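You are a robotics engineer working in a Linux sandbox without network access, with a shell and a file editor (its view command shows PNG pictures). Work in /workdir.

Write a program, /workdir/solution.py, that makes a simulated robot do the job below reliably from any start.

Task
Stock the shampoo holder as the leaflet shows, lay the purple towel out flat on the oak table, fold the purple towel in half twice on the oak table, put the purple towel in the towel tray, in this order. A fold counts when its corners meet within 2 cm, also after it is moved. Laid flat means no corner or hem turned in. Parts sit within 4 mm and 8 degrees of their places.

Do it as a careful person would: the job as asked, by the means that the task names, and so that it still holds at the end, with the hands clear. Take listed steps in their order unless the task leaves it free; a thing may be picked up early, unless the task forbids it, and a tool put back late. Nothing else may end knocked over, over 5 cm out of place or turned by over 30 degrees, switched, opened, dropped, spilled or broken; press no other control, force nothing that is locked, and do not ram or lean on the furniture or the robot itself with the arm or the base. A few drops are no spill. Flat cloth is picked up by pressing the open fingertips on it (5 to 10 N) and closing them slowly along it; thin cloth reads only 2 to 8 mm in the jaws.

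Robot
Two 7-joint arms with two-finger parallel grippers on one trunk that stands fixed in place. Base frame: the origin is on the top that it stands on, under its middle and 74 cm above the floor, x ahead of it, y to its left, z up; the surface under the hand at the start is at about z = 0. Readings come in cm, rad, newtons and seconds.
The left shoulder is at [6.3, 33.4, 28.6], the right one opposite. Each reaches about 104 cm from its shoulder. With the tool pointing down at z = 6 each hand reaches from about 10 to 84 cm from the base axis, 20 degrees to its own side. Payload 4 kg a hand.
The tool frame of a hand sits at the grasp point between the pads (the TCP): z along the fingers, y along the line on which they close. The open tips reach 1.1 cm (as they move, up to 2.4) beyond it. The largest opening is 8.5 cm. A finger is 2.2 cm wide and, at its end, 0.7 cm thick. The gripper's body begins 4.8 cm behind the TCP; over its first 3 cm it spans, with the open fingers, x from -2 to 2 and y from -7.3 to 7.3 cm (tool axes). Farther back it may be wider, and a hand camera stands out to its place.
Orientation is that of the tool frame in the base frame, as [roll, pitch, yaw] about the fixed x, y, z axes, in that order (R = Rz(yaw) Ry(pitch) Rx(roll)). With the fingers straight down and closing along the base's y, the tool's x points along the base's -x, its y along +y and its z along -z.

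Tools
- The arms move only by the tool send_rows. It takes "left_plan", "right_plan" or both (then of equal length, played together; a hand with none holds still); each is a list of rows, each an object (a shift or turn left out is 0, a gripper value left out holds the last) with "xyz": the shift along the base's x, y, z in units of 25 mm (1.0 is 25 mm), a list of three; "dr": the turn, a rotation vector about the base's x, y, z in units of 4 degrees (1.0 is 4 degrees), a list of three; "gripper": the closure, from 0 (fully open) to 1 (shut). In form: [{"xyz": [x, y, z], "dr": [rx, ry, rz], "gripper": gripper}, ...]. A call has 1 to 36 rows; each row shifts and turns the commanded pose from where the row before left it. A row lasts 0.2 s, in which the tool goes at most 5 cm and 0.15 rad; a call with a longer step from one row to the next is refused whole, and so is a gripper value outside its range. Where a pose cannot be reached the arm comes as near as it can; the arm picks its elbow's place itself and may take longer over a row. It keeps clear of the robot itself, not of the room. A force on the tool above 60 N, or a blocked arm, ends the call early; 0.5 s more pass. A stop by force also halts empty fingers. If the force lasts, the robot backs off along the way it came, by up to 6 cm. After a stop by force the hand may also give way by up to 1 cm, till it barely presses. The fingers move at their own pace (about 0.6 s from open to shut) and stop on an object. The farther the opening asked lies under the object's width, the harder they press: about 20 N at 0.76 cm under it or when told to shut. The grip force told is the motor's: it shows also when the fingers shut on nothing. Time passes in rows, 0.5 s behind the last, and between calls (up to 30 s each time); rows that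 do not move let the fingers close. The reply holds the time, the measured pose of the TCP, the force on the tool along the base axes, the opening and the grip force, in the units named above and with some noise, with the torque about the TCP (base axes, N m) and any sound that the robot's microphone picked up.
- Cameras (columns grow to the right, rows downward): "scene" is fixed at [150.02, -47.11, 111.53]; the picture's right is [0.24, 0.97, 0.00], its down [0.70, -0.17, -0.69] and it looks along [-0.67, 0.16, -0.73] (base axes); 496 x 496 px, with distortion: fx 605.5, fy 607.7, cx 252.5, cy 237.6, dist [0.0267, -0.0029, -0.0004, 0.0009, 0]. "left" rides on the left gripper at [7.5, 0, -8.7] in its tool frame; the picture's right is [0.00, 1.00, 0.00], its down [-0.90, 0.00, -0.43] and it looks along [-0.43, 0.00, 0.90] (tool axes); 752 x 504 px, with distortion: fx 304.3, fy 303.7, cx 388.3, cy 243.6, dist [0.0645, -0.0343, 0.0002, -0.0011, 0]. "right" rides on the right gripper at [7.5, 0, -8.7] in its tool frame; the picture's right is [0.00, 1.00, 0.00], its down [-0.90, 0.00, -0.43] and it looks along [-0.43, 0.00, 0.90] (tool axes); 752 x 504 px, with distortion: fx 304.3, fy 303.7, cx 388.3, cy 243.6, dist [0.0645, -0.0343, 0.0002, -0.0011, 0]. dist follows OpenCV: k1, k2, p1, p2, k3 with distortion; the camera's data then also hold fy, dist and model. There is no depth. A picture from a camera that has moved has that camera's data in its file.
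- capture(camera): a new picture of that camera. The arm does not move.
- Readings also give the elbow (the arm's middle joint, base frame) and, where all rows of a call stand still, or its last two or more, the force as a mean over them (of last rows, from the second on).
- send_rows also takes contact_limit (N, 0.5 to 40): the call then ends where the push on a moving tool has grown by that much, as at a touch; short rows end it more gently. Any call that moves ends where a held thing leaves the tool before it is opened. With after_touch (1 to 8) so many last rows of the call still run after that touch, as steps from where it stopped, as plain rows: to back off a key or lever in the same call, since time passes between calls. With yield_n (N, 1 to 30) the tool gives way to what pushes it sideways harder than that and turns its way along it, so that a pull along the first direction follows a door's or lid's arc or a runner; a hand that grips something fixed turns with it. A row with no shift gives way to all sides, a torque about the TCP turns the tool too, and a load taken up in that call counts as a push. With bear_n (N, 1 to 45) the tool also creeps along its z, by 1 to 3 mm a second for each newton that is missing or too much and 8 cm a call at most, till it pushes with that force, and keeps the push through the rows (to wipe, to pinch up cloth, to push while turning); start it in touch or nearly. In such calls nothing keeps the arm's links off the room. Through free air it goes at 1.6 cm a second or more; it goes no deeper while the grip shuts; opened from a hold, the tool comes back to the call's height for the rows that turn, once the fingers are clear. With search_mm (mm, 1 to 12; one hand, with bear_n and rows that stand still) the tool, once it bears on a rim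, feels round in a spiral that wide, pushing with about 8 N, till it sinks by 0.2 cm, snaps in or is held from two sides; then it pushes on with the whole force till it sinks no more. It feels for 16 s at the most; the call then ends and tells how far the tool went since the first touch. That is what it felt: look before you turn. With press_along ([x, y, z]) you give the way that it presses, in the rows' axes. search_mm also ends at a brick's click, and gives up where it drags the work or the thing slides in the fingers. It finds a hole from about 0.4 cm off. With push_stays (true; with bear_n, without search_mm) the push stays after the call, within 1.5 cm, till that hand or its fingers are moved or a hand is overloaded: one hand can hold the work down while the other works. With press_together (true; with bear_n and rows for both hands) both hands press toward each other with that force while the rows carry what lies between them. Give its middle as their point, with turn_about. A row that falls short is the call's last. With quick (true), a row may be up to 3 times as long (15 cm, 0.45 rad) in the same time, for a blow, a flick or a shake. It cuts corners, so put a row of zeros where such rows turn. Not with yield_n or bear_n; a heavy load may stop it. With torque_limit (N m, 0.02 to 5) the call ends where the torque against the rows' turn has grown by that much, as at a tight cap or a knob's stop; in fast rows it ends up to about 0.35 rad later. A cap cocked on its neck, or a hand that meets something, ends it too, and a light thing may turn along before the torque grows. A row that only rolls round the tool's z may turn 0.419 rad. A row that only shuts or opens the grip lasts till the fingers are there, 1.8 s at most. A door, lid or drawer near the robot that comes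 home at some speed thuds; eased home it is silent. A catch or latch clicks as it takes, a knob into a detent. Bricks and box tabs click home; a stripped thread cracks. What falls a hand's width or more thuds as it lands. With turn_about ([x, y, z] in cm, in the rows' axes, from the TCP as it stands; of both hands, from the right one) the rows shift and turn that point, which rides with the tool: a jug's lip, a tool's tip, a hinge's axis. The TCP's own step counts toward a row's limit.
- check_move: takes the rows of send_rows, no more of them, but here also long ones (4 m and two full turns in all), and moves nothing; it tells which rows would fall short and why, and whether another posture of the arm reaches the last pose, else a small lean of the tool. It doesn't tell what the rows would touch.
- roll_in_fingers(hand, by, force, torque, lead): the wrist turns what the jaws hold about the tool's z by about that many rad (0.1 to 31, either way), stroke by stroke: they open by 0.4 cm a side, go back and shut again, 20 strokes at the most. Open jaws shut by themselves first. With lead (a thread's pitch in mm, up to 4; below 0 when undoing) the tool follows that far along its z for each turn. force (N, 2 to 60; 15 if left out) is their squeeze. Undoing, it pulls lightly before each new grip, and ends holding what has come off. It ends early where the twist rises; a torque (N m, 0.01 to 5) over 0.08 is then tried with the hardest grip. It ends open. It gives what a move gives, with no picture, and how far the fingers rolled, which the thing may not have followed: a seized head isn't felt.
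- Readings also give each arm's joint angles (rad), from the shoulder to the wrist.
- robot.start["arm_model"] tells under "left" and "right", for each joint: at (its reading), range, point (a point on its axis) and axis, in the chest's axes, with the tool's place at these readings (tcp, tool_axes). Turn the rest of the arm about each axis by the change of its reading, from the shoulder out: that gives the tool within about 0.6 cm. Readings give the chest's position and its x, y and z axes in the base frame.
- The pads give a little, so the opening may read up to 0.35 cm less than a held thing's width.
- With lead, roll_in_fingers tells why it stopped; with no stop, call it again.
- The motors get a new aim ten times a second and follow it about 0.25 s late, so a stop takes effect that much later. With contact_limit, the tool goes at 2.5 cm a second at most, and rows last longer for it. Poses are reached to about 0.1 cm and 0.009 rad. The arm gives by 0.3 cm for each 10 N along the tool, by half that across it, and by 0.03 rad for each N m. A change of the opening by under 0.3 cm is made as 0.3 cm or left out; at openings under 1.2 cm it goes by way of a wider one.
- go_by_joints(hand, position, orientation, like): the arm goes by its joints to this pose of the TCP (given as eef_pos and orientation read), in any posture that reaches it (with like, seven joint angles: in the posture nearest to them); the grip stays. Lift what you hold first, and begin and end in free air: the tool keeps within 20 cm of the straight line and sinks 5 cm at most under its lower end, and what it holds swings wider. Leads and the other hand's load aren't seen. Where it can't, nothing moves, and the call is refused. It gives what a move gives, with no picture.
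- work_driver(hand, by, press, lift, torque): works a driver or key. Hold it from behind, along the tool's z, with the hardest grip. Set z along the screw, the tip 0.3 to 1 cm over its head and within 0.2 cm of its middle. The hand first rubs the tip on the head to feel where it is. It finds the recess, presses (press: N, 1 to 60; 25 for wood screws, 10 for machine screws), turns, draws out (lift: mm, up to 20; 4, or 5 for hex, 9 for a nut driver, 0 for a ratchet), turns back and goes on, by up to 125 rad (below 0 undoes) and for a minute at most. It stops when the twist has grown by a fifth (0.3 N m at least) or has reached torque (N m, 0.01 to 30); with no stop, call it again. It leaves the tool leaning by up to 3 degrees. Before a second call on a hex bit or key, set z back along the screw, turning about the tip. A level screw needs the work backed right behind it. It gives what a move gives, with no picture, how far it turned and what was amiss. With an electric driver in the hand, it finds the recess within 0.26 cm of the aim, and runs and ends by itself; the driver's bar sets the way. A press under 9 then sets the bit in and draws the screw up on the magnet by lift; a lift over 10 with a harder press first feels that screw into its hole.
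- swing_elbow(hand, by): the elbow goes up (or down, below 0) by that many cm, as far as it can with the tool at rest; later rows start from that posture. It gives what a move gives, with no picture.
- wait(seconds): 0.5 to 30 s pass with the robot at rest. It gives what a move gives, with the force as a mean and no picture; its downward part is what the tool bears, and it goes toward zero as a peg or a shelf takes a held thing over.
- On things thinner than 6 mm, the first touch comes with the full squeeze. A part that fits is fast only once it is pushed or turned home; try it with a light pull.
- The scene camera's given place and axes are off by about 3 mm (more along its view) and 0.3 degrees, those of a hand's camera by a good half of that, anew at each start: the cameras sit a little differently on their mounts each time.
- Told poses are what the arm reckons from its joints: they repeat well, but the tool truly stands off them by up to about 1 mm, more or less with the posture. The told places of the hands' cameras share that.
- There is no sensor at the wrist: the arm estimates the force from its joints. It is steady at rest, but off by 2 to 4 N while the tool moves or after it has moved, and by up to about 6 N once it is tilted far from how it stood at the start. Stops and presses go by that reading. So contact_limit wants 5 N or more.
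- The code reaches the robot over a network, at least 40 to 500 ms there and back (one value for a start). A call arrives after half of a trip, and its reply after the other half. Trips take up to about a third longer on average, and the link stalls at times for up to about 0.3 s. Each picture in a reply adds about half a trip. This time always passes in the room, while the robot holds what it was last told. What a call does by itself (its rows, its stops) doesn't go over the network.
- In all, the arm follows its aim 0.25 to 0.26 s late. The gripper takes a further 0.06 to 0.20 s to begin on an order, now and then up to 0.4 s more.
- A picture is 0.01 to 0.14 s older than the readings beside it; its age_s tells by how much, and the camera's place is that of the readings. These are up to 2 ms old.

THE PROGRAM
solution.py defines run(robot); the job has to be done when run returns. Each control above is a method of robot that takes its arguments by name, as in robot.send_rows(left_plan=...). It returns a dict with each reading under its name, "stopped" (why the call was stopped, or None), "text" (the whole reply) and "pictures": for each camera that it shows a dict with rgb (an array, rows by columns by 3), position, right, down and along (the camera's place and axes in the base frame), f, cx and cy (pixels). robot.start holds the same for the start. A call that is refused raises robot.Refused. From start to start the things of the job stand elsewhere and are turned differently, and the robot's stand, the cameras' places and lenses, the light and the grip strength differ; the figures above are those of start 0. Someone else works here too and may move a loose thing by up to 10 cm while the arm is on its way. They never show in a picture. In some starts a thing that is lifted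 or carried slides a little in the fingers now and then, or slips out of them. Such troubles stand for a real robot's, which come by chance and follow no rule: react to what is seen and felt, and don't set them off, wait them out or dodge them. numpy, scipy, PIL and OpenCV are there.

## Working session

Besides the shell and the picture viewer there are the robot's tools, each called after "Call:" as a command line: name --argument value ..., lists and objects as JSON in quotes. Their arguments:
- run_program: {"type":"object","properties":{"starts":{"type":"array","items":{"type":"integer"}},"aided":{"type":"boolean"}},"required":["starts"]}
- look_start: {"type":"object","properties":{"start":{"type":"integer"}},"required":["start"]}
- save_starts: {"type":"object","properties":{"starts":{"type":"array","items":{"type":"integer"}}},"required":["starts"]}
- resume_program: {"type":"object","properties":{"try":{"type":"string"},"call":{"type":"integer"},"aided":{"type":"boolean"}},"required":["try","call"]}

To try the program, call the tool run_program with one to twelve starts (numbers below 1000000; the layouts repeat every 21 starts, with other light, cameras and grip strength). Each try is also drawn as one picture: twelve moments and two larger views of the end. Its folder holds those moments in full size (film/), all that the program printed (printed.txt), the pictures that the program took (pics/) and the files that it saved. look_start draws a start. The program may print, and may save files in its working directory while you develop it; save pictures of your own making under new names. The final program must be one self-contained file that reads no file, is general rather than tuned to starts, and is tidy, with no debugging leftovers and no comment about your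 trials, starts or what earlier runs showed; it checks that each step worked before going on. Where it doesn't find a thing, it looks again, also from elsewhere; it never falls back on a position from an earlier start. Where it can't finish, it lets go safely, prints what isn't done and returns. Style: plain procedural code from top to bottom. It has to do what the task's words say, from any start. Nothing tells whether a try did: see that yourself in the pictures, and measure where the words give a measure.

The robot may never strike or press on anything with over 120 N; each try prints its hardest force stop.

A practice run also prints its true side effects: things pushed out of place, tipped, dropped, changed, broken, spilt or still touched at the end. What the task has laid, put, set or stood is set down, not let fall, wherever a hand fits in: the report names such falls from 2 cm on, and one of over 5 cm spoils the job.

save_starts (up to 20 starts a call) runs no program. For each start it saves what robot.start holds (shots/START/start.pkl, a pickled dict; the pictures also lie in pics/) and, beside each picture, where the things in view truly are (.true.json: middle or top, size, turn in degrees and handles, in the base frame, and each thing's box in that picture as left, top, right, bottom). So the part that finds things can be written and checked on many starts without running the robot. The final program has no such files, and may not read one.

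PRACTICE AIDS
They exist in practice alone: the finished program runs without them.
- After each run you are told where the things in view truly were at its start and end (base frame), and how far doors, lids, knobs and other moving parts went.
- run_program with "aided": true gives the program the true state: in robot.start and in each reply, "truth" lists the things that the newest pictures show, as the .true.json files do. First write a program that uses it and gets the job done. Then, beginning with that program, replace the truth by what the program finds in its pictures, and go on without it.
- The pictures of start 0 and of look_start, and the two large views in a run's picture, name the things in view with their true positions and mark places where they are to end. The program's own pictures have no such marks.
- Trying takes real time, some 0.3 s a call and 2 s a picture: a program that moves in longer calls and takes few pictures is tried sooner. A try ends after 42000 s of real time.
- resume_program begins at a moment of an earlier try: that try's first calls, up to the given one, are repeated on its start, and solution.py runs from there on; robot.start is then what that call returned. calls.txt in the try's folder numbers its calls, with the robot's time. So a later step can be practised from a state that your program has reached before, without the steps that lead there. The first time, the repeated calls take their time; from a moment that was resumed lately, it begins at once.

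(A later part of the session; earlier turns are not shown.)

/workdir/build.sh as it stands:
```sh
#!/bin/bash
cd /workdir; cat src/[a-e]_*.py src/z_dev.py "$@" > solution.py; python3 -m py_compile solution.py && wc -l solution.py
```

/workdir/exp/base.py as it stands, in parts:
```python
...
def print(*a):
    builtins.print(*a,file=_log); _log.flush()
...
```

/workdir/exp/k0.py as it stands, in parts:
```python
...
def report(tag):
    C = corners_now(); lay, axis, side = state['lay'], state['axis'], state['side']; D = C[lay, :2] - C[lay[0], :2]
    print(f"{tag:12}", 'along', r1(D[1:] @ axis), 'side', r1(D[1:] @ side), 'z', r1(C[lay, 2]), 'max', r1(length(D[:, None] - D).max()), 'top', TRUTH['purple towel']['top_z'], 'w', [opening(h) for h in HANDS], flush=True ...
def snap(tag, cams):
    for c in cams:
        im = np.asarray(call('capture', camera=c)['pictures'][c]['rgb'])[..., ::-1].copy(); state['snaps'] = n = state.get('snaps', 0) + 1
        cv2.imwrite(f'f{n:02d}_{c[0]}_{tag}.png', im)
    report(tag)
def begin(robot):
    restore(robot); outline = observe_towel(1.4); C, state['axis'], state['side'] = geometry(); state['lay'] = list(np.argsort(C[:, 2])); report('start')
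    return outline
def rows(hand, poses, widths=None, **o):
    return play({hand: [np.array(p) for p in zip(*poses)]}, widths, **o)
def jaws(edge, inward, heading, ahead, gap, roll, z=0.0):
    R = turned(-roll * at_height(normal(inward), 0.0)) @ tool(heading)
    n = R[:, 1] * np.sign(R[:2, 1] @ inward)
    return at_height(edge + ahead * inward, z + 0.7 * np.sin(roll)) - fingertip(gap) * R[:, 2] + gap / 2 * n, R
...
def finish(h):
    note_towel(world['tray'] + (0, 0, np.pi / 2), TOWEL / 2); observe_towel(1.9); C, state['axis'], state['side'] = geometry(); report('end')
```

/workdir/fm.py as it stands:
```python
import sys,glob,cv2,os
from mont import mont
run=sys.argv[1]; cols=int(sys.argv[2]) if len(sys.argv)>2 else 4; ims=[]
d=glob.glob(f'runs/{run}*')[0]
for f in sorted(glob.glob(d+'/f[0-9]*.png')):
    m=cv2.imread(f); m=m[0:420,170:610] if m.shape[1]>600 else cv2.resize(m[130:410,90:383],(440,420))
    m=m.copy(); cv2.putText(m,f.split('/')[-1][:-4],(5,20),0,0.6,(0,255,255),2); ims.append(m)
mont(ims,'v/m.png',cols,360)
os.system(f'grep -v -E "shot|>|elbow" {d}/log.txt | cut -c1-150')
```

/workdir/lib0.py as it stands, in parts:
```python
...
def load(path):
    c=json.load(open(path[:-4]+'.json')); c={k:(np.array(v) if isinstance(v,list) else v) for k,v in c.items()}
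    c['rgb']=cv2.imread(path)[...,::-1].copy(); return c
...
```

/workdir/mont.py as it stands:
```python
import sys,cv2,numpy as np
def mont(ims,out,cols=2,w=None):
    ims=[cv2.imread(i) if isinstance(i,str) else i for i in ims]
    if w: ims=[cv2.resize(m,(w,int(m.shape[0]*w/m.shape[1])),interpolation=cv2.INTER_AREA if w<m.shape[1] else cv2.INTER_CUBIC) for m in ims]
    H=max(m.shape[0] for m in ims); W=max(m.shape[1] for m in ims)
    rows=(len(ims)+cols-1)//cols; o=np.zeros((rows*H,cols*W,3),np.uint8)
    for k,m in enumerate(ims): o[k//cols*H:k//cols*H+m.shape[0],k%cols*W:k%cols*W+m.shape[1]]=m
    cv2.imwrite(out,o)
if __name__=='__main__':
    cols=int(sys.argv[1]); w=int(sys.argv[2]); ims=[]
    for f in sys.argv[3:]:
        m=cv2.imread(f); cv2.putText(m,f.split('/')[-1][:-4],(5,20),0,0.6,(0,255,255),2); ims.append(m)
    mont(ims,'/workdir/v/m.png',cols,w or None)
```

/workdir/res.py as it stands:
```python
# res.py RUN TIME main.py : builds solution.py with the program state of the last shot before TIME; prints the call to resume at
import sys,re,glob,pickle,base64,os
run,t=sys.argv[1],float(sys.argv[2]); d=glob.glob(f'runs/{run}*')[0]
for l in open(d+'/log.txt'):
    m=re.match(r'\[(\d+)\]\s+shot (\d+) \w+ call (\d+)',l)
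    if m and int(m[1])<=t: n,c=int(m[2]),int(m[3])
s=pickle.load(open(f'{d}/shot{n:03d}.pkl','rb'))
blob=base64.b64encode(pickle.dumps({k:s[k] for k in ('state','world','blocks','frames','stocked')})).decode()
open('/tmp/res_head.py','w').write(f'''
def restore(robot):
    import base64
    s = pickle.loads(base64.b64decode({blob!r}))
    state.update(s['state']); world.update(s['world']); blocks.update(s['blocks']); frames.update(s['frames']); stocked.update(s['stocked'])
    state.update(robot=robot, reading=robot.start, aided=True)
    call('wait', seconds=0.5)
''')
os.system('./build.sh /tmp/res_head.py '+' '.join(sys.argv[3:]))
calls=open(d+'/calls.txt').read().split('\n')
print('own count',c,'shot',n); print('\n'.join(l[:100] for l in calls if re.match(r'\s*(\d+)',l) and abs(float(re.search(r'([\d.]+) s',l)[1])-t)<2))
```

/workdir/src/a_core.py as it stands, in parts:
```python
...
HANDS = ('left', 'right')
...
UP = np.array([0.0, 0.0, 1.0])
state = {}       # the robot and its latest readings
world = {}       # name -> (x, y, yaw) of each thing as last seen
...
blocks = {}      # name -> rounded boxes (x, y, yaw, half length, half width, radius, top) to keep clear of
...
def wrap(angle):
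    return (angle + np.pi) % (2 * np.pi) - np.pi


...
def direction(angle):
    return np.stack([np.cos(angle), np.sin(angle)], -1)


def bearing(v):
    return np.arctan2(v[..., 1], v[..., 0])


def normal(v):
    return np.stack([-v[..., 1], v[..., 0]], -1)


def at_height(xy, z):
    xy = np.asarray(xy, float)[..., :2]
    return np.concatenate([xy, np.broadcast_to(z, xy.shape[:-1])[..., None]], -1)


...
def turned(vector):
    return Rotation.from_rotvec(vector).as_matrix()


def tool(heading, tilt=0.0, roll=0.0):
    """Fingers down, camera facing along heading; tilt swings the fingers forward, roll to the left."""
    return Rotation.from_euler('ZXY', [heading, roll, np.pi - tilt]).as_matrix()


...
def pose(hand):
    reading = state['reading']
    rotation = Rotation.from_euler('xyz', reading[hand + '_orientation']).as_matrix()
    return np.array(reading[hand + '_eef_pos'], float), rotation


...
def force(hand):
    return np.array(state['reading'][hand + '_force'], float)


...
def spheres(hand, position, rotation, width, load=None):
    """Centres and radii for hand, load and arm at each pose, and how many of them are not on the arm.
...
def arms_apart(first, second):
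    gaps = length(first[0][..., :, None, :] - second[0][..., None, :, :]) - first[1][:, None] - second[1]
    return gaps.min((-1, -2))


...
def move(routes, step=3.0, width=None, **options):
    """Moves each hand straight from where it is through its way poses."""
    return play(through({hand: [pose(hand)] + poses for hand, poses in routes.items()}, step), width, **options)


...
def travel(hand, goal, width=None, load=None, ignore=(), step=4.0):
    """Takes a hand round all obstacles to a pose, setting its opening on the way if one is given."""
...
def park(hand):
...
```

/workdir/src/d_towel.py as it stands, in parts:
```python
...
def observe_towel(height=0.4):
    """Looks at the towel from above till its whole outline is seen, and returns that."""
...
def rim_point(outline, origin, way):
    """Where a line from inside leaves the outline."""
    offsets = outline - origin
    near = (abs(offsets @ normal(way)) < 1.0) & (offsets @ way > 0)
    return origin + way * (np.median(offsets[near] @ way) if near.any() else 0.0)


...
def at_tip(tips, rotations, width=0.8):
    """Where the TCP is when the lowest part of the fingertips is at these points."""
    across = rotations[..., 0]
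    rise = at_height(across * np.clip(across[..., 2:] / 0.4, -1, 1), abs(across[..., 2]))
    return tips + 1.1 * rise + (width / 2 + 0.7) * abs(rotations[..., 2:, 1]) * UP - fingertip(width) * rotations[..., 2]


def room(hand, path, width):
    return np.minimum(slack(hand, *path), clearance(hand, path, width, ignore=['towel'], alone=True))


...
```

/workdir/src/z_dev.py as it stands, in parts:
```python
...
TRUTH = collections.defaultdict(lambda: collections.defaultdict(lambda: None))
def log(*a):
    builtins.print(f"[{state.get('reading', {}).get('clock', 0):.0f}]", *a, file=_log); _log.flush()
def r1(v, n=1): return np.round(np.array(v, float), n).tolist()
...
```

```bash
cd /workdir && cat > exp/k9.py <<'EOF'
BACK, MARGIN, Z, G, LEAN, HOLD = 9.0, 1.5, 1.2, 4.3, 0.9, 1.3
def run(robot):
    try:
        outline = begin(robot); axis, side = state['axis'], state['side']; c = world['towel'][:2].copy(); A, B = 'right', 'left'
        end = rim_point(outline, c, axis); flank = rim_point(outline, end - BACK * axis, side); R0 = tool(bearing(axis), 0.3)
        def ruck(g, z):
            return at_tip(at_height(flank - (MARGIN + g / 2) * side, z), R0, g), R0
        edge = rim_point(outline, flank - (MARGIN + G / 2 + 0.5) * side, axis); inward = -axis; heading = bearing(-side); w = 6.5
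        J = lambda a, g, z=0.0, r=LEAN: jaws(edge, inward, heading, a, g, r, z)
        park(A); travel(B, ruck(8.5, 8.0), 8.5); move({B: [ruck(8.5, 2.8)]}, 1.5); f0 = force(B)
        move({B: [ruck(8.5, Z)]}, 0.4); log(r1(force(B) - f0)); report('pressed')
        gaps = np.r_[np.arange(8.0, G - 0.1, -0.5), G]; rows(B, [ruck(g, Z) for g in gaps], gaps); log(r1(force(B) - f0))
        travel(A, J(-6, w, 5.0), w); snap('arch', [A]); move({A: [J(-2.0, w, 0.8)]}, 1.5); move({A: [J(-1.0, w, 0.05)]}, 0.5); snap('before', [A])
        move({A: [J(2.3, w, 0.05)]}, 0.5); snap('in', [A])
        move({A: [J(3.2, w, 0.8)]}, 0.5)
        p, R = ruck(G, Z); rows(B, [(p + z * UP - 0.4 * z * at_height(axis, 0), R) for z in (0.5, 1.0, 1.5, 2.5, 4, 6, 9, 12)], [G, G + 0.5, G + 1.2, G + 2, G + 2, G + 2, G + 2, G + 2]); snap('deep', [A])
        gaps = np.r_[np.arange(6.0, HOLD, -0.6), HOLD, HOLD]; rows(A, [J(3.2, g, 0.8) for g in gaps], gaps); snap('shut', [A])
        park(B)
        move({A: [J(4, HOLD, 6.0, 0.9), J(15, HOLD, 22.0, 0.5)]}, 2.0); snap('up', [A, 'scene']); log(TRUTH['purple towel']['centre'], r1(pose(A)[0]))
        move({A: [J(25, HOLD, 24.0, 0.5), J(21, HOLD, 24.0, 0.5)]}, 2.0); report('over')
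        move({A: [J(21, HOLD, 20.5, 0.5), J(17, HOLD, 15, 0.6), J(6, HOLD, 5.5, 0.9), J(3.2, HOLD, 1.2, 0.9)]}, 1.5); snap('down', [A])
        gaps = np.arange(2.0, 4.6, 0.75); rows(A, [J(3.2, g, 1.2) for g in gaps], gaps); report('open')
        move({A: [J(1, 4.3, 1.0), J(-1.5, 4.3, 1.8), J(-3, 4.3, 7)]}, 0.7); snap('out', [A])
        observe_towel(1.4); report('end'); snap('end', [B])
    except Exception: log(traceback.format_exc())
EOF
python3 res.py 029_start13 291 exp/k0.py exp/k9.py | head -1
```

```text
1766 solution.pyException ignored on flushing sys.stdout:
BrokenPipeError: [Errno 32] Broken pipe
```

Call:
resume_program --try "029_start13" --call 136 --aided true

```text
start 13: the program ran to its end; ended at 353 s after 52 calls; force stops 0; side effects: none; picture: runs/039_start13/film.png
truly, at the start (base frame, cm): shampoo holder middle [51.8, -18.1, 1.5], turned -31.0 degrees; small shampoo bottle middle [74.7, -21.3, 5.8], turned 55.0 degrees; small rinse bottle middle [65.0, -33.8, 5.8], turned 133.0 degrees; scalp tonic bottle middle [58.0, -1.1, 5.8], turned -32.0 degrees; small mask tub middle [67.5, -46.5, 2.1], turned -95.0 degrees; scalp brush middle [70.4, -10.6, 2.4], turned 153.0 degrees; purple towel middle [61.2, 14.9, 2.1], its own corners [[64.0, 16.3, 0.3], [70.8, 10.0, 1.8], [69.2, 9.5, 4.8], [44.6, 10.6, 0.7]], 30% lying open; oak table top [49.8, 9.0, 0.0], turned 90.0 degrees; towel tray top [68.0, 45.5, 0.5], turned 90.0 degrees; shampoo holder leaflet middle [26.7, -9.9, 13.3], turned 97.0 degrees
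truly, at the end (base frame, cm): shampoo holder middle [51.8, -18.1, 1.5], turned -31.0 degrees; small shampoo bottle middle [74.7, -21.3, 5.8], turned 55.0 degrees; small rinse bottle middle [65.0, -33.8, 5.8], turned 133.0 degrees; scalp tonic bottle middle [58.0, -1.1, 5.8], turned -32.0 degrees; small mask tub middle [67.5, -46.5, 2.1], turned -95.0 degrees; scalp brush middle [70.4, -10.6, 2.4], turned 153.0 degrees; purple towel middle [39.5, 28.9, 1.3], its own corners [[44.3, 19.3, 0.3], [41.8, 18.2, 0.3], [45.2, 18.5, 1.1], [44.8, 17.8, 0.5]], 27% lying open; oak table top [49.8, 9.0, 0.0], turned 90.0 degrees; towel tray top [68.0, 45.5, 0.5], turned 90.0 degrees
```

```bash
cd /workdir && python3 fm.py 039 5
```

```text
[294] towel [37.36, 29.33, 1.46] [22.3, 13.45] area 0.252 1 T [[42.2, 17.4, 0.8], [42.8, 17.8, 0.3], [42.4, 18.8, 2.1], [42.3, 17.4, 1.5]] open 0.27 t
start        along [0.5, 0.5, -0.9] side [-0.6, -0.5, -0.5] z [0.3, 0.8, 1.5, 2.1] max 1.4 top 3.4 w [8.51, 5.52]
[300] [0.1, 0.4, 2.1]
pressed      along [0.4, 0.5, -1.2] side [-0.6, -0.5, -0.3] z [0.3, 0.9, 1.6, 2.0] max 1.6 top 3.6 w [8.51, 5.52]
[303] [-2.0, 0.8, 3.2]
arch         along [0.6, 0.5, -1.1] side [-0.4, -0.0, 0.1] z [0.3, 0.8, 1.3, 1.7] max 1.7 top 4.2 w [4.37, 6.51]
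before       along [0.6, 0.5, -1.1] side [-0.4, -0.0, 0.1] z [0.3, 0.8, 1.3, 1.7] max 1.7 top 4.2 w [4.37, 6.51]
in           along [0.5, 0.6, -1.1] side [-0.6, 0.3, 0.6] z [0.3, 0.5, 0.9, 1.9] max 2.0 top 4.5 w [4.37, 6.51]
deep         along [0.4, 0.6, -0.9] side [0.1, 1.5, 1.9] z [0.3, 1.4, 0.8, 1.4] max 2.2 top 4.7 w [6.37, 6.51]
shut         along [0.2, 0.8, -0.5] side [-0.2, 2.1, 2.5] z [0.3, 1.4, 1.7, 2.2] max 2.7 top 5.0 w [6.37, 1.29]
up           along [-2.1, -1.0, -2.6] side [2.0, 3.7, 4.4] z [21.0, 22.7, 23.4, 23.1] max 5.1 top 26.1 w [6.37, 1.24]
[328] [40.3, 34.0, 14.7] [40.2, 32.2, 24.6]
over         along [-1.6, -0.1, -1.5] side [0.7, 1.9, 2.9] z [23.1, 24.7, 25.0, 24.8] max 3.3 top 28.4 w [6.37, 1.24]
down         along [-1.1, 0.3, -0.7] side [2.3, 3.7, 4.1] z [0.3, 1.1, 1.7, 2.2] max 4.2 top 5.4 w [6.37, 1.24]
open         along [-1.2, 0.2, -0.7] side [1.9, 2.3, 3.0] z [0.3, 0.3, 0.6, 1.2] max 3.1 top 4.7 w [6.37, 4.28]
out          along [-1.4, 0.1, -0.7] side [2.4, 3.0, 3.3] z [0.3, 0.3, 0.5, 1.1] max 3.4 top 3.8 w [6.37, 4.23]
[352] towel [39.8, 29.18, 1.46] [21.82, 14.17] area 0.259 1 T [[44.3, 19.3, 0.3], [41.8, 18.2, 0.3], [45.2, 18.5, 1.1], [44.8, 17.8, 0.5]] open 0.27 t
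end          along [-1.4, 0.1, -0.7] side [2.4, 3.0, 3.3] z [0.3, 0.3, 0.5, 1.1] max 3.4 top 3.8 w [8.51, 4.23]
end          along [-1.4, 0.1, -0.7] side [2.4, 3.0, 3.3] z [0.3, 0.3, 0.5, 1.1] max 3.4 top 3.8 w [8.51, 4.23]
```

View /workdir/v/m.png

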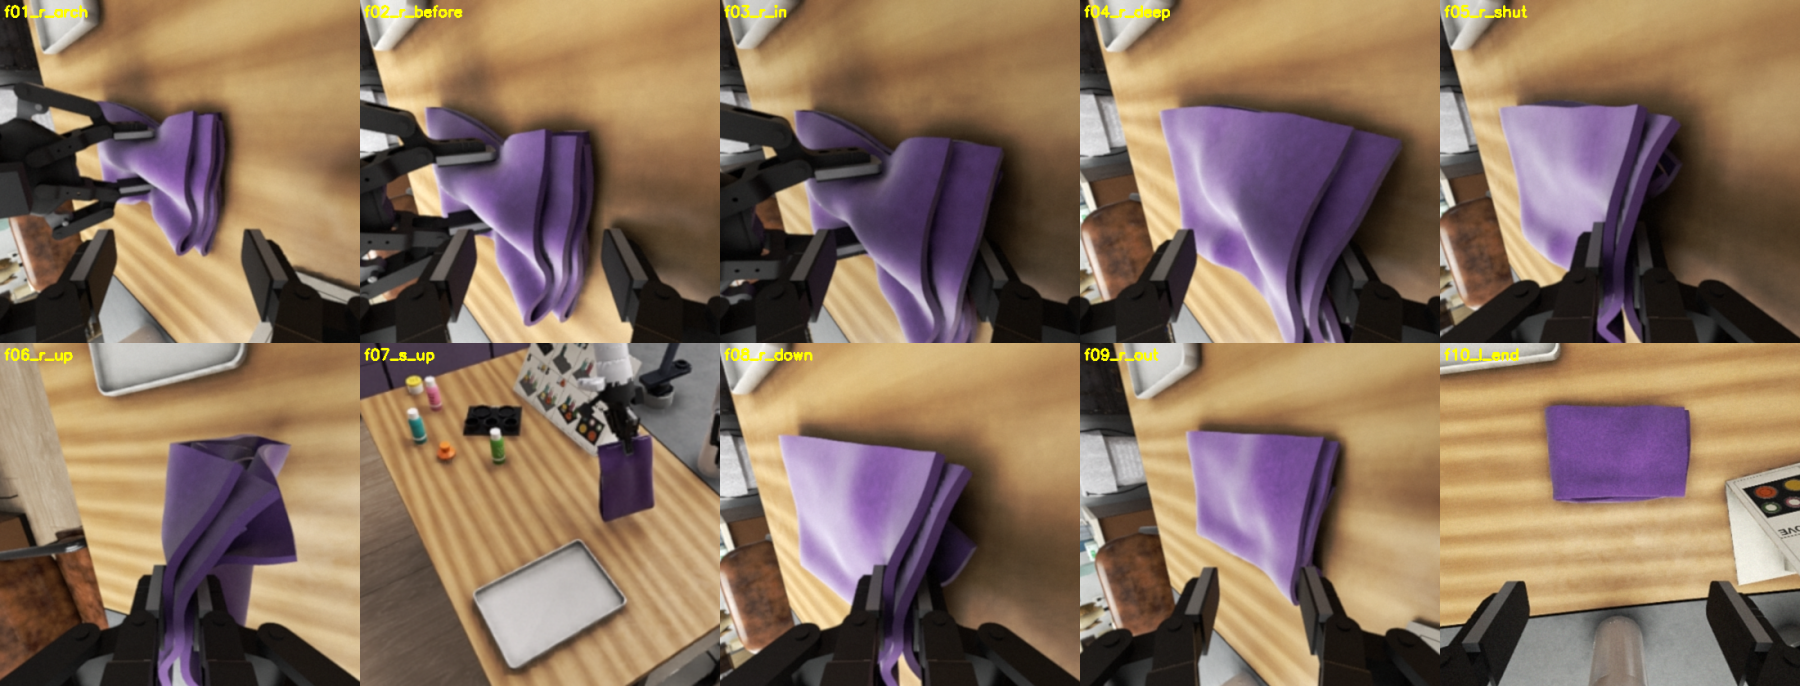

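```bash
cd /workdir && cat > cc.py <<'EOF'
import glob,json,re,numpy as np
for d in sorted(glob.glob('runs/033*')):
    first=True
    for l in open(d+'/log.txt'):
        if ' FOLD ' in l: first=True
        if ' REC ' in l and first:
            first=False
            r=json.loads(l.split(' REC ')[1]); C=np.array(r['C']); a=np.array(r['axis']); s=np.array(r['side'])
            f=lambda k:' '.join(f'{v:5.1f}' for v in (C[k,1:,:2]-C[k,0,:2])@a)+' /'+' '.join(f'{v:5.1f}' for v in (C[k,1:,:2]-C[k,0,:2])@s)
            hang=' '.join(f'{v:5.1f}' for v in -(C[3,1:,2]-C[3,0,2]))
            print(d[9:].ljust(8),f"w{r['width']:.1f} s{r['step']:.1f} r{r['roll']:+.1f} d{r['drag']:.0f}",r['w'][0],r['w'][-2],'\n   start',f(0),'| shut',f(1),'| hang',hang,'\n   laid ',f(6),'| free',f(7),r['top'])
EOF
python3 cc.py
```

```text
start0   w6.0 s1.4 r-0.3 d5 1.39 1.36 
   start   0.2   0.1  -1.6 /  0.2   0.6   0.3 | shut   0.2   0.1  -1.6 /  0.2   0.6   0.3 | hang  -0.9  -2.0  -4.7 
   laid    1.5   1.0  -0.9 /  0.7  -1.4  -0.2 | free   1.6   1.0  -0.9 /  0.6  -1.4  -0.2 3.9
start1   w4.7 s1.9 r+0.4 d5 1.23 1.09 
   start   0.2   1.5  -0.2 / -0.1  -0.2  -0.4 | shut   0.2   1.4  -0.3 / -0.1  -0.1  -0.3 | hang  -0.6  -0.7  -3.9 
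   laid    1.1   1.5  -0.6 / -0.4  -0.5   0.9 | free   1.1   1.5  -0.6 / -0.4  -0.5   0.9 3.7
start10  w7.5 s1.0 r-0.2 d2 1.4 1.28 
   start   0.7   1.9   1.2 / -0.4  -2.8  -3.6 | shut   0.6   1.8   0.9 / -0.4  -2.8  -3.7 | hang  -0.1   0.1  -1.5 
   laid    0.9   1.4   0.9 / -1.3  -3.6  -4.2 | free   0.9   1.4   0.9 / -1.3  -3.6  -4.2 3.3
start12  w6.8 s1.2 r-0.3 d5 1.4 1.32 
   start   1.2   1.5   0.2 / -0.1  -1.6  -1.8 | shut   1.1   1.4   0.0 / -0.1  -1.6  -1.8 | hang  -0.2  -0.7  -2.8 
   laid    1.2   2.1   0.4 /  0.2  -1.0  -0.9 | free   1.2   2.2   0.5 /  0.3  -1.0  -0.9 3.7
start13  w5.0 s1.4 r+0.4 d0 1.29 1.15 
   start   0.7   1.6   1.4 / -0.2   0.2  -0.7 | shut   0.7   1.5   1.4 / -0.1   0.2  -0.6 | hang  -0.4  -0.5  -2.1 
   laid    0.6   1.8   0.5 / -0.8  -1.8  -1.9 | free   0.6   1.8   0.5 / -0.8  -1.8  -1.9 3.9
start19  w4.6 s1.7 r-0.3 d2 1.01 0.9 
   start   0.9  -0.1  -0.3 /  0.7   0.3  -1.7 | shut   0.9  -0.2  -0.5 /  0.6   0.4  -1.7 | hang   1.6  -1.2  -1.8 
   laid    3.9   2.4   2.9 / -1.4  -0.1  -2.2 | free   3.9   2.4   2.9 / -1.4  -0.1  -2.1 4.0
start2   w6.4 s1.3 r-0.5 d2 1.56 1.48 
   start   0.6   0.8  -0.3 / -0.3  -0.3   0.3 | shut   0.5   0.7  -0.5 / -0.3  -0.4   0.2 | hang  -0.6  -0.7  -2.6 
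   laid    0.4   1.2  -0.3 / -0.6  -1.4   0.3 | free   0.4   1.2  -0.3 / -0.6  -1.4   0.3 4.2
start4   w6.8 s1.9 r-0.3 d5 1.01 1.01 
   start   1.2   0.4   0.5 /  0.0  -0.2  -1.7 | shut   1.2   0.3  -0.1 / -0.1  -0.2  -1.5 | hang   0.2  -2.0  -3.8 
   laid    1.0  -0.4  -1.6 / -0.4  -0.5  -0.4 | free   1.0  -0.4  -1.6 / -0.4  -0.5  -0.5 4.0
start6   w7.4 s0.9 r-0.1 d0 1.4 1.36 
   start   0.8   0.7  -0.4 / -0.7  -0.5  -1.1 | shut   0.8   0.7  -0.4 / -0.7  -0.5  -1.0 | hang  -0.1  -0.4  -3.1 
   laid    1.6   2.8   1.2 / -0.7  -1.4  -0.6 | free   1.6   2.8   1.2 / -0.7  -1.4  -0.6 3.8
start8   w5.8 s1.5 r+0.1 d2 1.49 1.43 
   start   0.6   1.2  -0.1 / -1.0  -0.5  -1.0 | shut   0.6   1.0  -0.5 / -0.9  -0.4  -0.8 | hang  -1.7  -2.3  -4.9 
   laid    1.7   1.9   0.2 / -0.5  -0.8   0.6 | free   1.7   1.9   0.2 / -0.5  -0.8   0.6 3.7
start8   w4.0 s0.8 r+0.1 d2 0.81 0.73 
   start   1.2   1.2   0.4 / -0.2  -0.3  -1.9 | shut   1.1   1.2  -0.0 / -0.3  -0.4  -1.7 | hang   0.8   0.7  -2.7 
   laid    4.5   5.7   3.3 / -1.2  -1.9  -1.1 | free   4.5   5.7   3.3 / -1.2  -1.9  -1.1 4.5
start9   w4.8 s1.1 r-0.2 d5 1.0 0.88 
   start   0.4   0.6  -0.7 /  0.1  -0.9   0.3 | shut   0.4   0.6  -1.0 / -0.0  -0.9   0.4 | hang  -0.5  -1.3  -3.1 
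   laid    0.8   1.0  -0.5 / -0.9  -3.6  -1.9 | free   0.9   1.0  -0.4 / -0.9  -3.6  -1.9 3.5
```

```bash
cd /workdir && cat > worlds.py <<'EOF'
import glob,pickle,re,os
W={}
for d in sorted(glob.glob('runs/0[12]*')+glob.glob('runs/03[0-3]*')):
    s=int(d.split('start')[1]); fs=sorted(glob.glob(d+'/shot*.pkl'))
    if not fs: continue
    x=pickle.load(open(fs[-1],'rb'))
    if 'tray' not in x['world'] or 'blocks' not in x: continue
    n=len(x.get('stocked',())); k=s%21
    if k not in W or n>=W[k]['n']: W[k]=dict(n=n,run=d,world=x['world'],blocks=x['blocks'],reading=x['reading'])
pickle.dump(W,open('worlds.pkl','wb'))
import numpy as np
for k in sorted(W): print(k,W[k]['n'],W[k]['run'][5:],{a:np.round(W[k]['world'][a],1).tolist() for a in ('tray','leaflet','holder')})
EOF
python3 worlds.py
cat > t_tr.py <<'EOF'
from dev import *
exec(open('exp/k0.py').read())
W=pickle.load(open('worlds.pkl','rb'))
for k in sorted(W):
    world.clear(); world.update(W[k]['world']); blocks.clear(); blocks.update(W[k]['blocks']); state['reading']=W[k]['reading']
    tray=world['tray']; out=[]
    for h in HANDS:
        for e in (1,-1):
            axis=e*direction(tray[2]+np.pi/2); edge=tray[:2]+11*axis
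            f=lambda r:max(room(h,jaws(edge,-axis,bearing(normal(axis))+fl,3,4.0,r,1.5),4.0) for fl in (0,np.pi))
            v=max(room(h,(at_tip(at_height(edge-3*axis+s*3*normal(axis),1.7),tool(bearing(axis)+fl),6.0),tool(bearing(axis)+fl)),6.0) for fl in (0,np.pi) for s in (1,-1))
            out.append(f'{h[0]}{e:+d}: {v:5.1f} {f(0.6):5.1f} {f(0.9):5.1f}')
    print(f'{k:2d}',' | '.join(out))
EOF
python3 t_tr.py
```

```text
0 5 026_start84 {'tray': [16.0, 16.9, 2.4], 'leaflet': [35.0, -60.3, -0.9], 'holder': [52.1, -43.4, 0.3]}
1 5 026_start85 {'tray': [67.8, 45.6, 1.6], 'leaflet': [28.1, -25.6, -1.5], 'holder': [50.2, -29.3, -1.2]}
2 0 033_start2 {'tray': [68.1, 55.3, 1.6], 'leaflet': [34.0, -8.7, -1.5], 'holder': [58.0, -25.0, 0.7]}
3 5 026_start87 {'tray': [17.0, 16.1, 2.4], 'leaflet': [37.4, -62.2, -0.9], 'holder': [46.0, -39.6, -0.7]}
4 5 022_start67 {'tray': [16.3, 16.8, 2.4], 'leaflet': [34.3, -55.2, -0.8], 'holder': [53.6, -43.0, 2.0]}
5 5 023_start68 {'tray': [15.9, 16.9, 2.4], 'leaflet': [26.2, -55.1, -0.8], 'holder': [52.5, -45.7, -0.9]}
6 5 026_start90 {'tray': [68.1, 40.8, 1.6], 'leaflet': [31.7, -19.4, -1.6], 'holder': [56.5, -16.6, -2.3]}
7 5 023_start70 {'tray': [16.7, 16.4, 2.4], 'leaflet': [35.0, -56.3, -0.8], 'holder': [48.9, -38.8, -0.2]}
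8 1 023_start71 {'tray': [68.1, 40.5, 1.6], 'leaflet': [26.7, -28.1, -1.6], 'holder': [49.6, -29.7, -1.4]}
9 5 026_start93 {'tray': [68.0, 50.4, 1.6], 'leaflet': [26.9, -6.3, -1.6], 'holder': [55.2, -7.7, -3.0]}
10 2 023_start73 {'tray': [67.8, 35.4, 1.6], 'leaflet': [29.3, -19.7, -1.5], 'holder': [50.7, -27.5, 3.1]}
11 5 025_start74 {'tray': [68.0, 45.5, 1.6], 'leaflet': [27.1, -11.4, -1.5], 'holder': [59.3, -30.4, -2.6]}
12 5 026_start75 {'tray': [67.9, 35.6, 1.6], 'leaflet': [28.6, -26.1, -1.5], 'holder': [49.7, -35.5, -1.7]}
13 5 026_start76 {'tray': [68.2, 45.5, 1.6], 'leaflet': [26.9, -9.8, -1.4], 'holder': [51.9, -18.2, -0.5]}
14 5 026_start77 {'tray': [15.7, 16.7, 2.4], 'leaflet': [34.3, -57.0, -1.0], 'holder': [49.1, -36.4, -2.3]}
15 0 029_start15 {'tray': [72.9, 40.8, 1.6], 'leaflet': [33.3, -14.7, -1.6], 'holder': [58.8, -35.8, 0.1]}
16 5 026_start79 {'tray': [16.7, 16.3, 2.3], 'leaflet': [34.2, -59.5, -0.9], 'holder': [46.2, -33.5, -0.6]}
17 5 026_start80 {'tray': [15.9, 16.5, 2.4], 'leaflet': [34.4, -57.9, -0.9], 'holder': [59.1, -44.0, 0.3]}
18 5 026_start81 {'tray': [15.8, 16.6, 2.4], 'leaflet': [34.1, -53.8, -0.8], 'holder': [57.8, -47.0, -0.3]}
19 5 026_start82 {'tray': [72.7, 50.6, 1.6], 'leaflet': [37.1, -15.0, -1.6], 'holder': [60.1, -21.5, 3.1]}
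20 0 021_start62 {'tray': [17.0, 15.9, 2.4], 'leaflet': [37.5, -58.6, -1.1], 'holder': [58.7, -43.0, 2.3]}
 0 l+1:  -4.5  -7.5  -7.6 | l-1:  -6.8   1.9   0.7 | r+1:   2.3  -7.5  -7.6 | r-1:   2.3  -1.6 -11.2
 1 l+1:   2.3  -0.3   0.7 | l-1:   0.7 -16.4 -24.0 | r+1: -21.5 -15.3 -12.5 | r-1: -31.6 -45.7 -51.6
 2 l+1:   2.3   0.2   0.7 | l-1:  -1.5 -18.5 -26.0 | r+1: -29.7 -24.3 -21.7 | r-1: -39.1 -52.6 -58.1
 3 l+1:  -3.7  -7.9  -7.6 | l-1:  -5.8   2.2   0.7 | r+1:   2.3  -7.4  -7.6 | r-1:   2.3  -1.3 -11.4
 4 l+1:  -4.3  -7.6  -7.9 | l-1:  -6.6   2.1   0.7 | r+1:   2.3  -7.6  -7.9 | r-1:   2.3  -1.7 -11.3
 5 l+1:  -4.5  -7.5  -7.6 | l-1:  -7.0   1.6   0.7 | r+1:   2.3  -7.5  -7.6 | r-1:   2.3  -1.9 -11.2
 6 l+1:   2.3  -0.4   0.7 | l-1:   0.9 -16.1 -23.8 | r+1: -17.8 -11.0  -8.0 | r-1: -28.3 -42.8 -48.8
 7 l+1:  -4.0  -7.6  -8.0 | l-1:  -6.2   2.2   0.7 | r+1:   2.3  -7.6  -8.0 | r-1:   2.3  -1.5 -11.3
 8 l+1:   2.3  -0.3   0.7 | l-1:   1.0 -16.0 -23.7 | r+1: -17.6 -10.8  -7.8 | r-1: -28.1 -42.5 -48.6
 9 l+1:   2.3  -0.3   0.7 | l-1:  -0.2 -17.3 -24.9 | r+1: -25.5 -19.7 -17.0 | r-1: -35.3 -49.1 -54.8
10 l+1:   2.3   0.0   0.7 | l-1:   1.5 -15.4 -23.2 | r+1: -13.4  -6.2  -3.1 | r-1: -24.3 -39.0 -45.2
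11 l+1:   2.3  -0.4   0.7 | l-1:   0.6 -16.5 -24.1 | r+1: -21.5 -15.3 -12.5 | r-1: -31.6 -45.7 -51.5
12 l+1:   2.3  -0.1   0.7 | l-1:   1.3 -15.6 -23.3 | r+1: -13.7  -6.4  -3.2 | r-1: -24.6 -39.4 -45.6
13 l+1:   2.3  -0.5   0.7 | l-1:   0.4 -16.7 -24.3 | r+1: -21.6 -15.2 -12.2 | r-1: -31.8 -46.0 -51.9
14 l+1:  -4.4  -7.6  -7.4 | l-1:  -6.9   1.5   0.7 | r+1:   2.3  -7.6  -7.4 | r-1:   2.3  -1.3 -11.2
15 l+1:   2.3  -3.4   0.7 | l-1:  -3.8 -20.8 -28.5 | r+1: -20.8 -13.4 -10.0 | r-1: -31.7 -46.4 -52.6
16 l+1:  -4.0  -7.7  -8.1 | l-1:  -6.1   2.2   0.7 | r+1:   2.3  -7.7  -8.1 | r-1:   2.3  -1.3 -11.3
17 l+1:  -4.2  -7.9  -7.6 | l-1:  -6.7   1.7   0.7 | r+1:   2.3  -7.9  -7.6 | r-1:   2.3  -1.2 -11.3
18 l+1:  -4.3  -7.6  -7.5 | l-1:  -6.8   1.7   0.7 | r+1:   2.3  -7.6  -7.5 | r-1:   2.3  -1.3 -11.2
19 l+1:   2.3  -1.9   0.7 | l-1:  -4.8 -21.9 -29.5 | r+1: -28.4 -22.2 -19.2 | r-1: -38.5 -52.4 -58.2
20 l+1:  -3.5  -7.8  -7.3 | l-1:  -5.7   2.2   0.7 | r+1:   2.3  -7.2  -7.3 | r-1:   2.3  -1.1 -11.4
```

```bash
cd /workdir && cat > exp/k9.py <<'EOF'
BACK, MARGIN, Z, G, LEAN, HOLD = 4.3, 1.5, 0.8, 4.3, 0.95, 1.3
def run(robot):
    try:
        outline = begin(robot); axis, side = state['axis'], state['side']; c = world['towel'][:2].copy(); A, B = 'right', 'left'
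        end = rim_point(outline, c, axis); flank = rim_point(outline, end - BACK * axis, side); R0 = tool(bearing(axis), 0.3)
        def ruck(g, z):
            return at_tip(at_height(flank - (MARGIN + g / 2) * side, z), R0, g), R0
        edge = rim_point(outline, flank - (MARGIN + G / 2) * side, axis); inward = -axis; heading = bearing(-side); w = 5.5
        J = lambda a, g, z=0.0, r=LEAN: jaws(edge, inward, heading, a, g, r, z)
        log('apart', r1(arms_apart(spheres(A, *J(1.2, w), w), spheres(B, *ruck(G, Z), G))))
        park(A); travel(B, ruck(8.5, 8.0), 8.5); move({B: [ruck(8.5, 2.8)]}, 1.5); f0 = force(B)
        move({B: [ruck(8.5, Z)]}, 0.4); log(r1(force(B) - f0)); report('pressed')
        gaps = np.r_[np.arange(8.0, G - 0.1, -0.5), G]; rows(B, [ruck(g, Z) for g in gaps], gaps); log(r1(force(B) - f0))
        travel(A, J(-8, w, 4.0), w); snap('arch', [A]); move({A: [J(-2.0, w, 0.8)]}, 1.5); move({A: [J(-1.0, w, 0.05)]}, 0.5); snap('before', [A])
        move({A: [J(1.2, w, 0.05)]}, 0.5); move({A: [J(1.8, w, 0.5)]}, 0.5); snap('in', [A])
        p, R = ruck(G, Z); rows(B, [(p + z * UP - 0.7 * z * at_height(axis, 0), R) for z in (0.5, 1.0, 1.5, 2.5, 4, 6, 9, 12)], [G, G + 0.5, G + 1.2, G + 2, G + 2, G + 2, G + 2, G + 2]); snap('alone', [A])
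        move({A: [J(3.2, w, 0.8)]}, 0.5); snap('deep', [A])
        gaps = np.r_[np.arange(w - 0.5, HOLD, -0.6), HOLD, HOLD]; rows(A, [J(3.2, g, 0.8) for g in gaps], gaps); snap('shut', [A])
        park(B)
        move({A: [J(4, HOLD, 6.0, 0.9), J(15, HOLD, 22.0, 0.5)]}, 2.0); snap('up', [A]); log(TRUTH['purple towel']['centre'], r1(pose(A)[0]))
        move({A: [J(25, HOLD, 24.0, 0.5), J(21, HOLD, 24.0, 0.5)]}, 2.0); report('over')
        move({A: [J(21, HOLD, 20.5, 0.5), J(17, HOLD, 15, 0.6), J(6, HOLD, 5.5, 0.9), J(3.2, HOLD, 1.2, 0.9)]}, 1.5); snap('down', [A])
        gaps = np.arange(2.0, 4.6, 0.75); rows(A, [J(3.2, g, 1.2) for g in gaps], gaps); report('open')
        move({A: [J(1, 4.3, 1.0), J(-1.5, 4.3, 1.8), J(-3, 4.3, 7)]}, 0.7); snap('out', [A])
        observe_towel(1.4); report('end'); snap('end', [B])
    except Exception: log(traceback.format_exc())
EOF
python3 res.py 029_start13 291 exp/k0.py exp/k9.py >/dev/null
```

```text
(no output)
```

Call:
resume_program --try "029_start13" --call 136 --aided true

```text
start 13: the program ran to its end; ended at 356 s after 55 calls; force stops 0; side effects: none; picture: runs/040_start13/film.png
truly, at the start (base frame, cm): shampoo holder middle [51.8, -18.1, 1.5], turned -31.0 degrees; small shampoo bottle middle [74.7, -21.3, 5.8], turned 55.0 degrees; small rinse bottle middle [65.0, -33.8, 5.8], turned 133.0 degrees; scalp tonic bottle middle [58.0, -1.1, 5.8], turned -32.0 degrees; small mask tub middle [67.5, -46.5, 2.1], turned -95.0 degrees; scalp brush middle [70.4, -10.6, 2.4], turned 153.0 degrees; purple towel middle [61.2, 14.9, 2.1], its own corners [[64.0, 16.3, 0.3], [70.8, 10.0, 1.8], [69.2, 9.5, 4.8], [44.6, 10.6, 0.7]], 30% lying open; oak table top [49.8, 9.0, 0.0],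 turned 90.0 degrees; towel tray top [68.0, 45.5, 0.5], turned 90.0 degrees; shampoo holder leaflet middle [26.7, -9.9, 13.3], turned 97.0 degrees
truly, at the end (base frame, cm): shampoo holder middle [51.8, -18.1, 1.5], turned -31.0 degrees; small shampoo bottle middle [74.7, -21.3, 5.8], turned 55.0 degrees; small rinse bottle middle [65.0, -33.8, 5.8], turned 133.0 degrees; scalp tonic bottle middle [58.0, -1.1, 5.8], turned -32.0 degrees; small mask tub middle [67.5, -46.5, 2.1], turned -95.0 degrees; scalp brush middle [70.4, -10.6, 2.4], turned 153.0 degrees; purple towel middle [39.8, 29.1, 1.4], its own corners [[43.9, 18.0, 0.3], [40.0, 24.9, 0.3], [44.7, 18.7, 1.8], [44.5, 18.0, 0.8]], 27% lying open; oak table top [49.8, 9.0, 0.0], turned 90.0 degrees; towel tray top [68.0, 45.5, 0.5], turned 90.0 degrees
```

```bash
cd /workdir && python3 fm.py 040 5
```

```text
[294] towel [37.36, 29.33, 1.46] [22.3, 13.45] area 0.252 1 T [[42.2, 17.4, 0.8], [42.8, 17.8, 0.3], [42.4, 18.8, 2.1], [42.3, 17.4, 1.5]] open 0.27 t
start        along [0.5, 0.5, -0.9] side [-0.6, -0.5, -0.5] z [0.3, 0.8, 1.5, 2.1] max 1.4 top 3.4 w [8.51, 5.52]
[294] apart 0.5
[300] [-1.0, 1.4, 10.9]
pressed      along [0.4, 0.5, -1.1] side [-0.6, -0.5, -0.4] z [0.3, 0.7, 1.3, 1.6] max 1.5 top 3.0 w [8.56, 5.52]
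[303] [-5.1, 1.5, 14.7]
arch         along [0.5, 0.5, -0.9] side [-0.6, -0.5, -0.7] z [0.3, 0.7, 1.3, 1.6] max 1.4 top 4.5 w [4.23, 5.52]
before       along [0.5, 0.5, -0.9] side [-0.6, -0.5, -0.7] z [0.3, 0.7, 1.3, 1.6] max 1.4 top 4.5 w [4.23, 5.52]
in           along [0.5, 0.4, -0.8] side [-0.6, -0.2, -0.3] z [0.3, 0.5, 1.0, 1.6] max 1.3 top 4.7 w [4.12, 5.57]
alone        along [0.3, 0.3, -1.1] side [-0.1, 0.4, 0.5] z [0.3, 1.0, 1.7, 2.2] max 1.5 top 4.4 w [6.33, 5.52]
deep         along [0.4, 0.4, -1.0] side [0.9, 1.5, 1.5] z [0.6, 1.4, 1.9, 2.4] max 1.8 top 4.8 w [6.33, 5.52]
shut         along [0.5, 0.5, -0.8] side [1.4, 2.0, 1.9] z [0.3, 1.8, 2.6, 3.0] max 2.1 top 4.0 w [6.33, 1.4]
up           along [-0.7, -1.5, -2.9] side [5.0, 5.9, 5.9] z [18.4, 23.6, 24.3, 24.1] max 6.6 top 25.4 w [6.33, 1.36]
[330] [40.3, 34.8, 14.8] [40.6, 32.2, 24.7]
over         along [-0.9, -1.8, -3.2] side [4.9, 5.9, 6.0] z [20.7, 25.8, 26.5, 26.2] max 6.8 top 27.7 w [6.33, 1.36]
down         along [6.2, 6.0, 5.0] side [4.9, 5.6, 5.5] z [0.2, 2.1, 2.7, 3.4] max 8.2 top 4.8 w [6.33, 1.36]
open         along [6.4, 6.3, 5.4] side [4.5, 5.2, 5.4] z [0.3, 1.2, 1.9, 2.8] max 8.2 top 4.9 w [6.33, 4.28]
out          along [6.4, 6.3, 5.6] side [4.7, 5.3, 5.4] z [0.3, 0.3, 0.8, 1.8] max 8.2 top 3.9 w [6.33, 4.28]
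[355] towel [40.15, 29.68, 1.46] [22.69, 13.72] area 0.255 1 T [[43.9, 18.0, 0.3], [40.0, 24.9, 0.3], [44.7, 18.7, 1.8], [44.5, 18.0, 0.8]] open 0.27 
end          along [6.4, 6.3, 5.6] side [4.7, 5.3, 5.4] z [0.3, 0.3, 0.8, 1.8] max 8.2 top 3.9 w [8.51, 4.28]
end          along [6.4, 6.3, 5.6] side [4.7, 5.3, 5.4] z [0.3, 0.3, 0.8, 1.8] max 8.2 top 3.9 w [8.51, 4.28]
```

View /workdir/v/m.png

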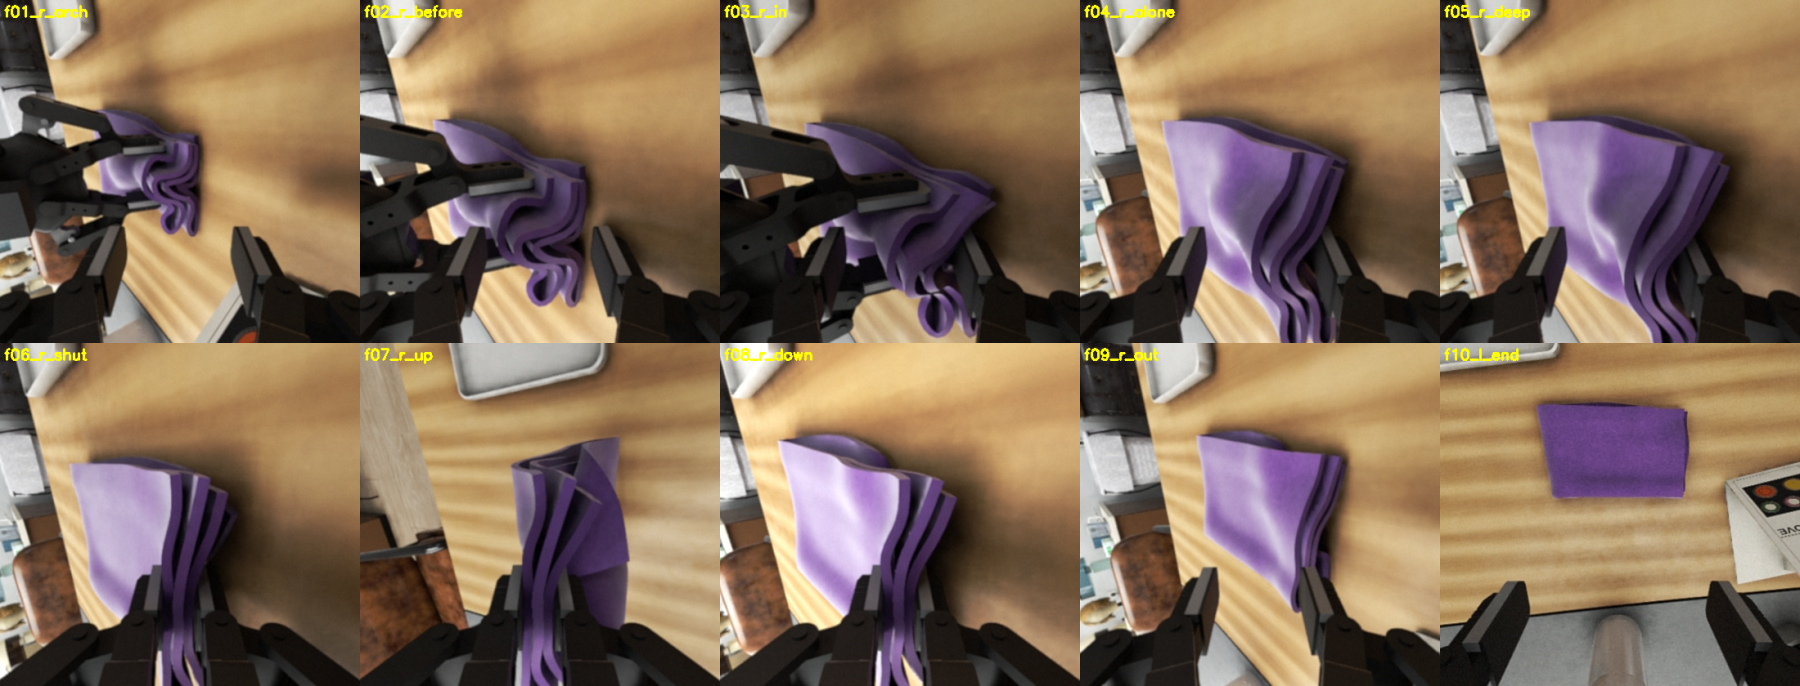

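```bash
cd /workdir && cat > exp/k8.py <<'EOF'
W0, BACK, MARGIN, Z, W1 = 7.4, 4.0, 1.3, 1.1, 8.5
def run(robot):
    try:
        outline = begin(robot); axis, side = state['axis'], state['side']; c = world['towel'][:2].copy(); A = 'left'
        end = rim_point(outline, c, axis); flank = rim_point(outline, end - BACK * axis, side); R0 = tool(bearing(-axis))
        def ruck(g, z, flank=flank, side=side, R=R0):
            g = max(g, 1.8); return at_tip(at_height(flank - (MARGIN + g / 2) * side, z), R, g), R
        park('right'); travel(A, ruck(W0, 8.0), W0); move({A: [ruck(W0, 2.8)]}, 1.5); f0 = force(A)
        move({A: [ruck(W0, Z)]}, 0.4); log(r1(force(A) - f0)); report('pressed')
        gaps = np.r_[np.arange(W0 - 0.5, 0, -0.5), 0, 0]; rows(A, [ruck(g, Z) for g in gaps], gaps); log(r1(force(A) - f0)); snap('shut', [A])
        move({A: [ruck(0, 15.0, flank - 6 * axis)]}, 1.5); report('up'); log(TRUTH['purple towel']['centre'], r1(pose(A)[0]))
        tray = world['tray']; axis2 = -direction(tray[2] + np.pi / 2) * np.sign(direction(tray[2] + np.pi / 2)[0]); spin = turned(wrap(bearing(axis2) - bearing(axis)) * UP)
        side2 = spin[:2, :2] @ side; flank2 = tray[:2] + (10.5 - BACK) * axis2 + 6.5 * side2
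        there = lambda g, z, s=0, l=0: ruck(g, z, flank2 + s * axis2 + l * side2, side2, spin @ R0)
        move({A: [there(0, 16.0, -7, -4)]}, 2.0); state['axis'], state['side'] = axis2, side2; snap('over', ['scene']); log(TRUTH['purple towel']['centre'], r1(pose(A)[0]))
        move({A: [there(0, 12.5, -7, -4), there(0, 8.0, -2.5, -2)]}, 0.8); snap('half', [A])
        move({A: [there(0, 4.6, -0.5, 2.2)]}, 0.8); snap('low', [A])
        move({A: [there(0, 2.6, 0, 0.2)]}, 0.6); snap('lower', [A])
        move({A: [there(0, Z + 0.6)]}, 0.5); log(r1(force(A) - f0)); snap('down', [A])
        gaps = np.r_[np.arange(2.0, W1 + 0.1, 0.5), W1]; rows(A, [there(g, Z + 0.5) for g in gaps], gaps); log(r1(force(A) - f0)); snap('open', [A])
        move({A: [there(W1, 9.0)]}, 1.0); snap('free', [A]); finish(A); snap('end', [A])
    except Exception: log(traceback.format_exc())
EOF
python3 res.py 029_start13 291 exp/k0.py exp/k8.py >/dev/null
```

```text
(no output)
```

Call:
resume_program --try "029_start13" --call 136 --aided true

```text
start 13: the program ran to its end; ended at 342 s after 44 calls; force stops 0; side effects: none; picture: runs/041_start13/film.png
truly, at the start (base frame, cm): shampoo holder middle [51.8, -18.1, 1.5], turned -31.0 degrees; small shampoo bottle middle [74.7, -21.3, 5.8], turned 55.0 degrees; small rinse bottle middle [65.0, -33.8, 5.8], turned 133.0 degrees; scalp tonic bottle middle [58.0, -1.1, 5.8], turned -32.0 degrees; small mask tub middle [67.5, -46.5, 2.1], turned -95.0 degrees; scalp brush middle [70.4, -10.6, 2.4], turned 153.0 degrees; purple towel middle [61.2, 14.9, 2.1], its own corners [[64.0, 16.3, 0.3], [70.8, 10.0, 1.8], [69.2, 9.5, 4.8], [44.6, 10.6, 0.7]], 30% lying open; oak table top [49.8, 9.0, 0.0], turned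 90.0 degrees; towel tray top [68.0, 45.5, 0.5], turned 90.0 degrees; shampoo holder leaflet middle [26.7, -9.9, 13.3], turned 97.0 degrees
truly, at the end (base frame, cm): shampoo holder middle [51.8, -18.1, 1.5], turned -31.0 degrees; small shampoo bottle middle [74.7, -21.3, 5.8], turned 55.0 degrees; small rinse bottle middle [65.0, -33.8, 5.8], turned 133.0 degrees; scalp tonic bottle middle [58.0, -1.1, 5.8], turned -32.0 degrees; small mask tub middle [67.5, -46.5, 2.1], turned -95.0 degrees; scalp brush middle [70.4, -10.6, 2.4], turned 153.0 degrees; purple towel middle [66.6, 43.4, 2.6], its own corners [[57.6, 38.9, 1.9], [58.2, 39.2, 0.7], [58.7, 38.7, 2.8], [57.6, 38.7, 2.5]], 21% lying open; oak table top [49.8, 9.0, 0.0], turned 90.0 degrees; towel tray top [68.0, 45.5, 0.5], turned 90.0 degrees; towel tray middle [68.0, 45.5, 1.1], turned 90.0 degrees
```

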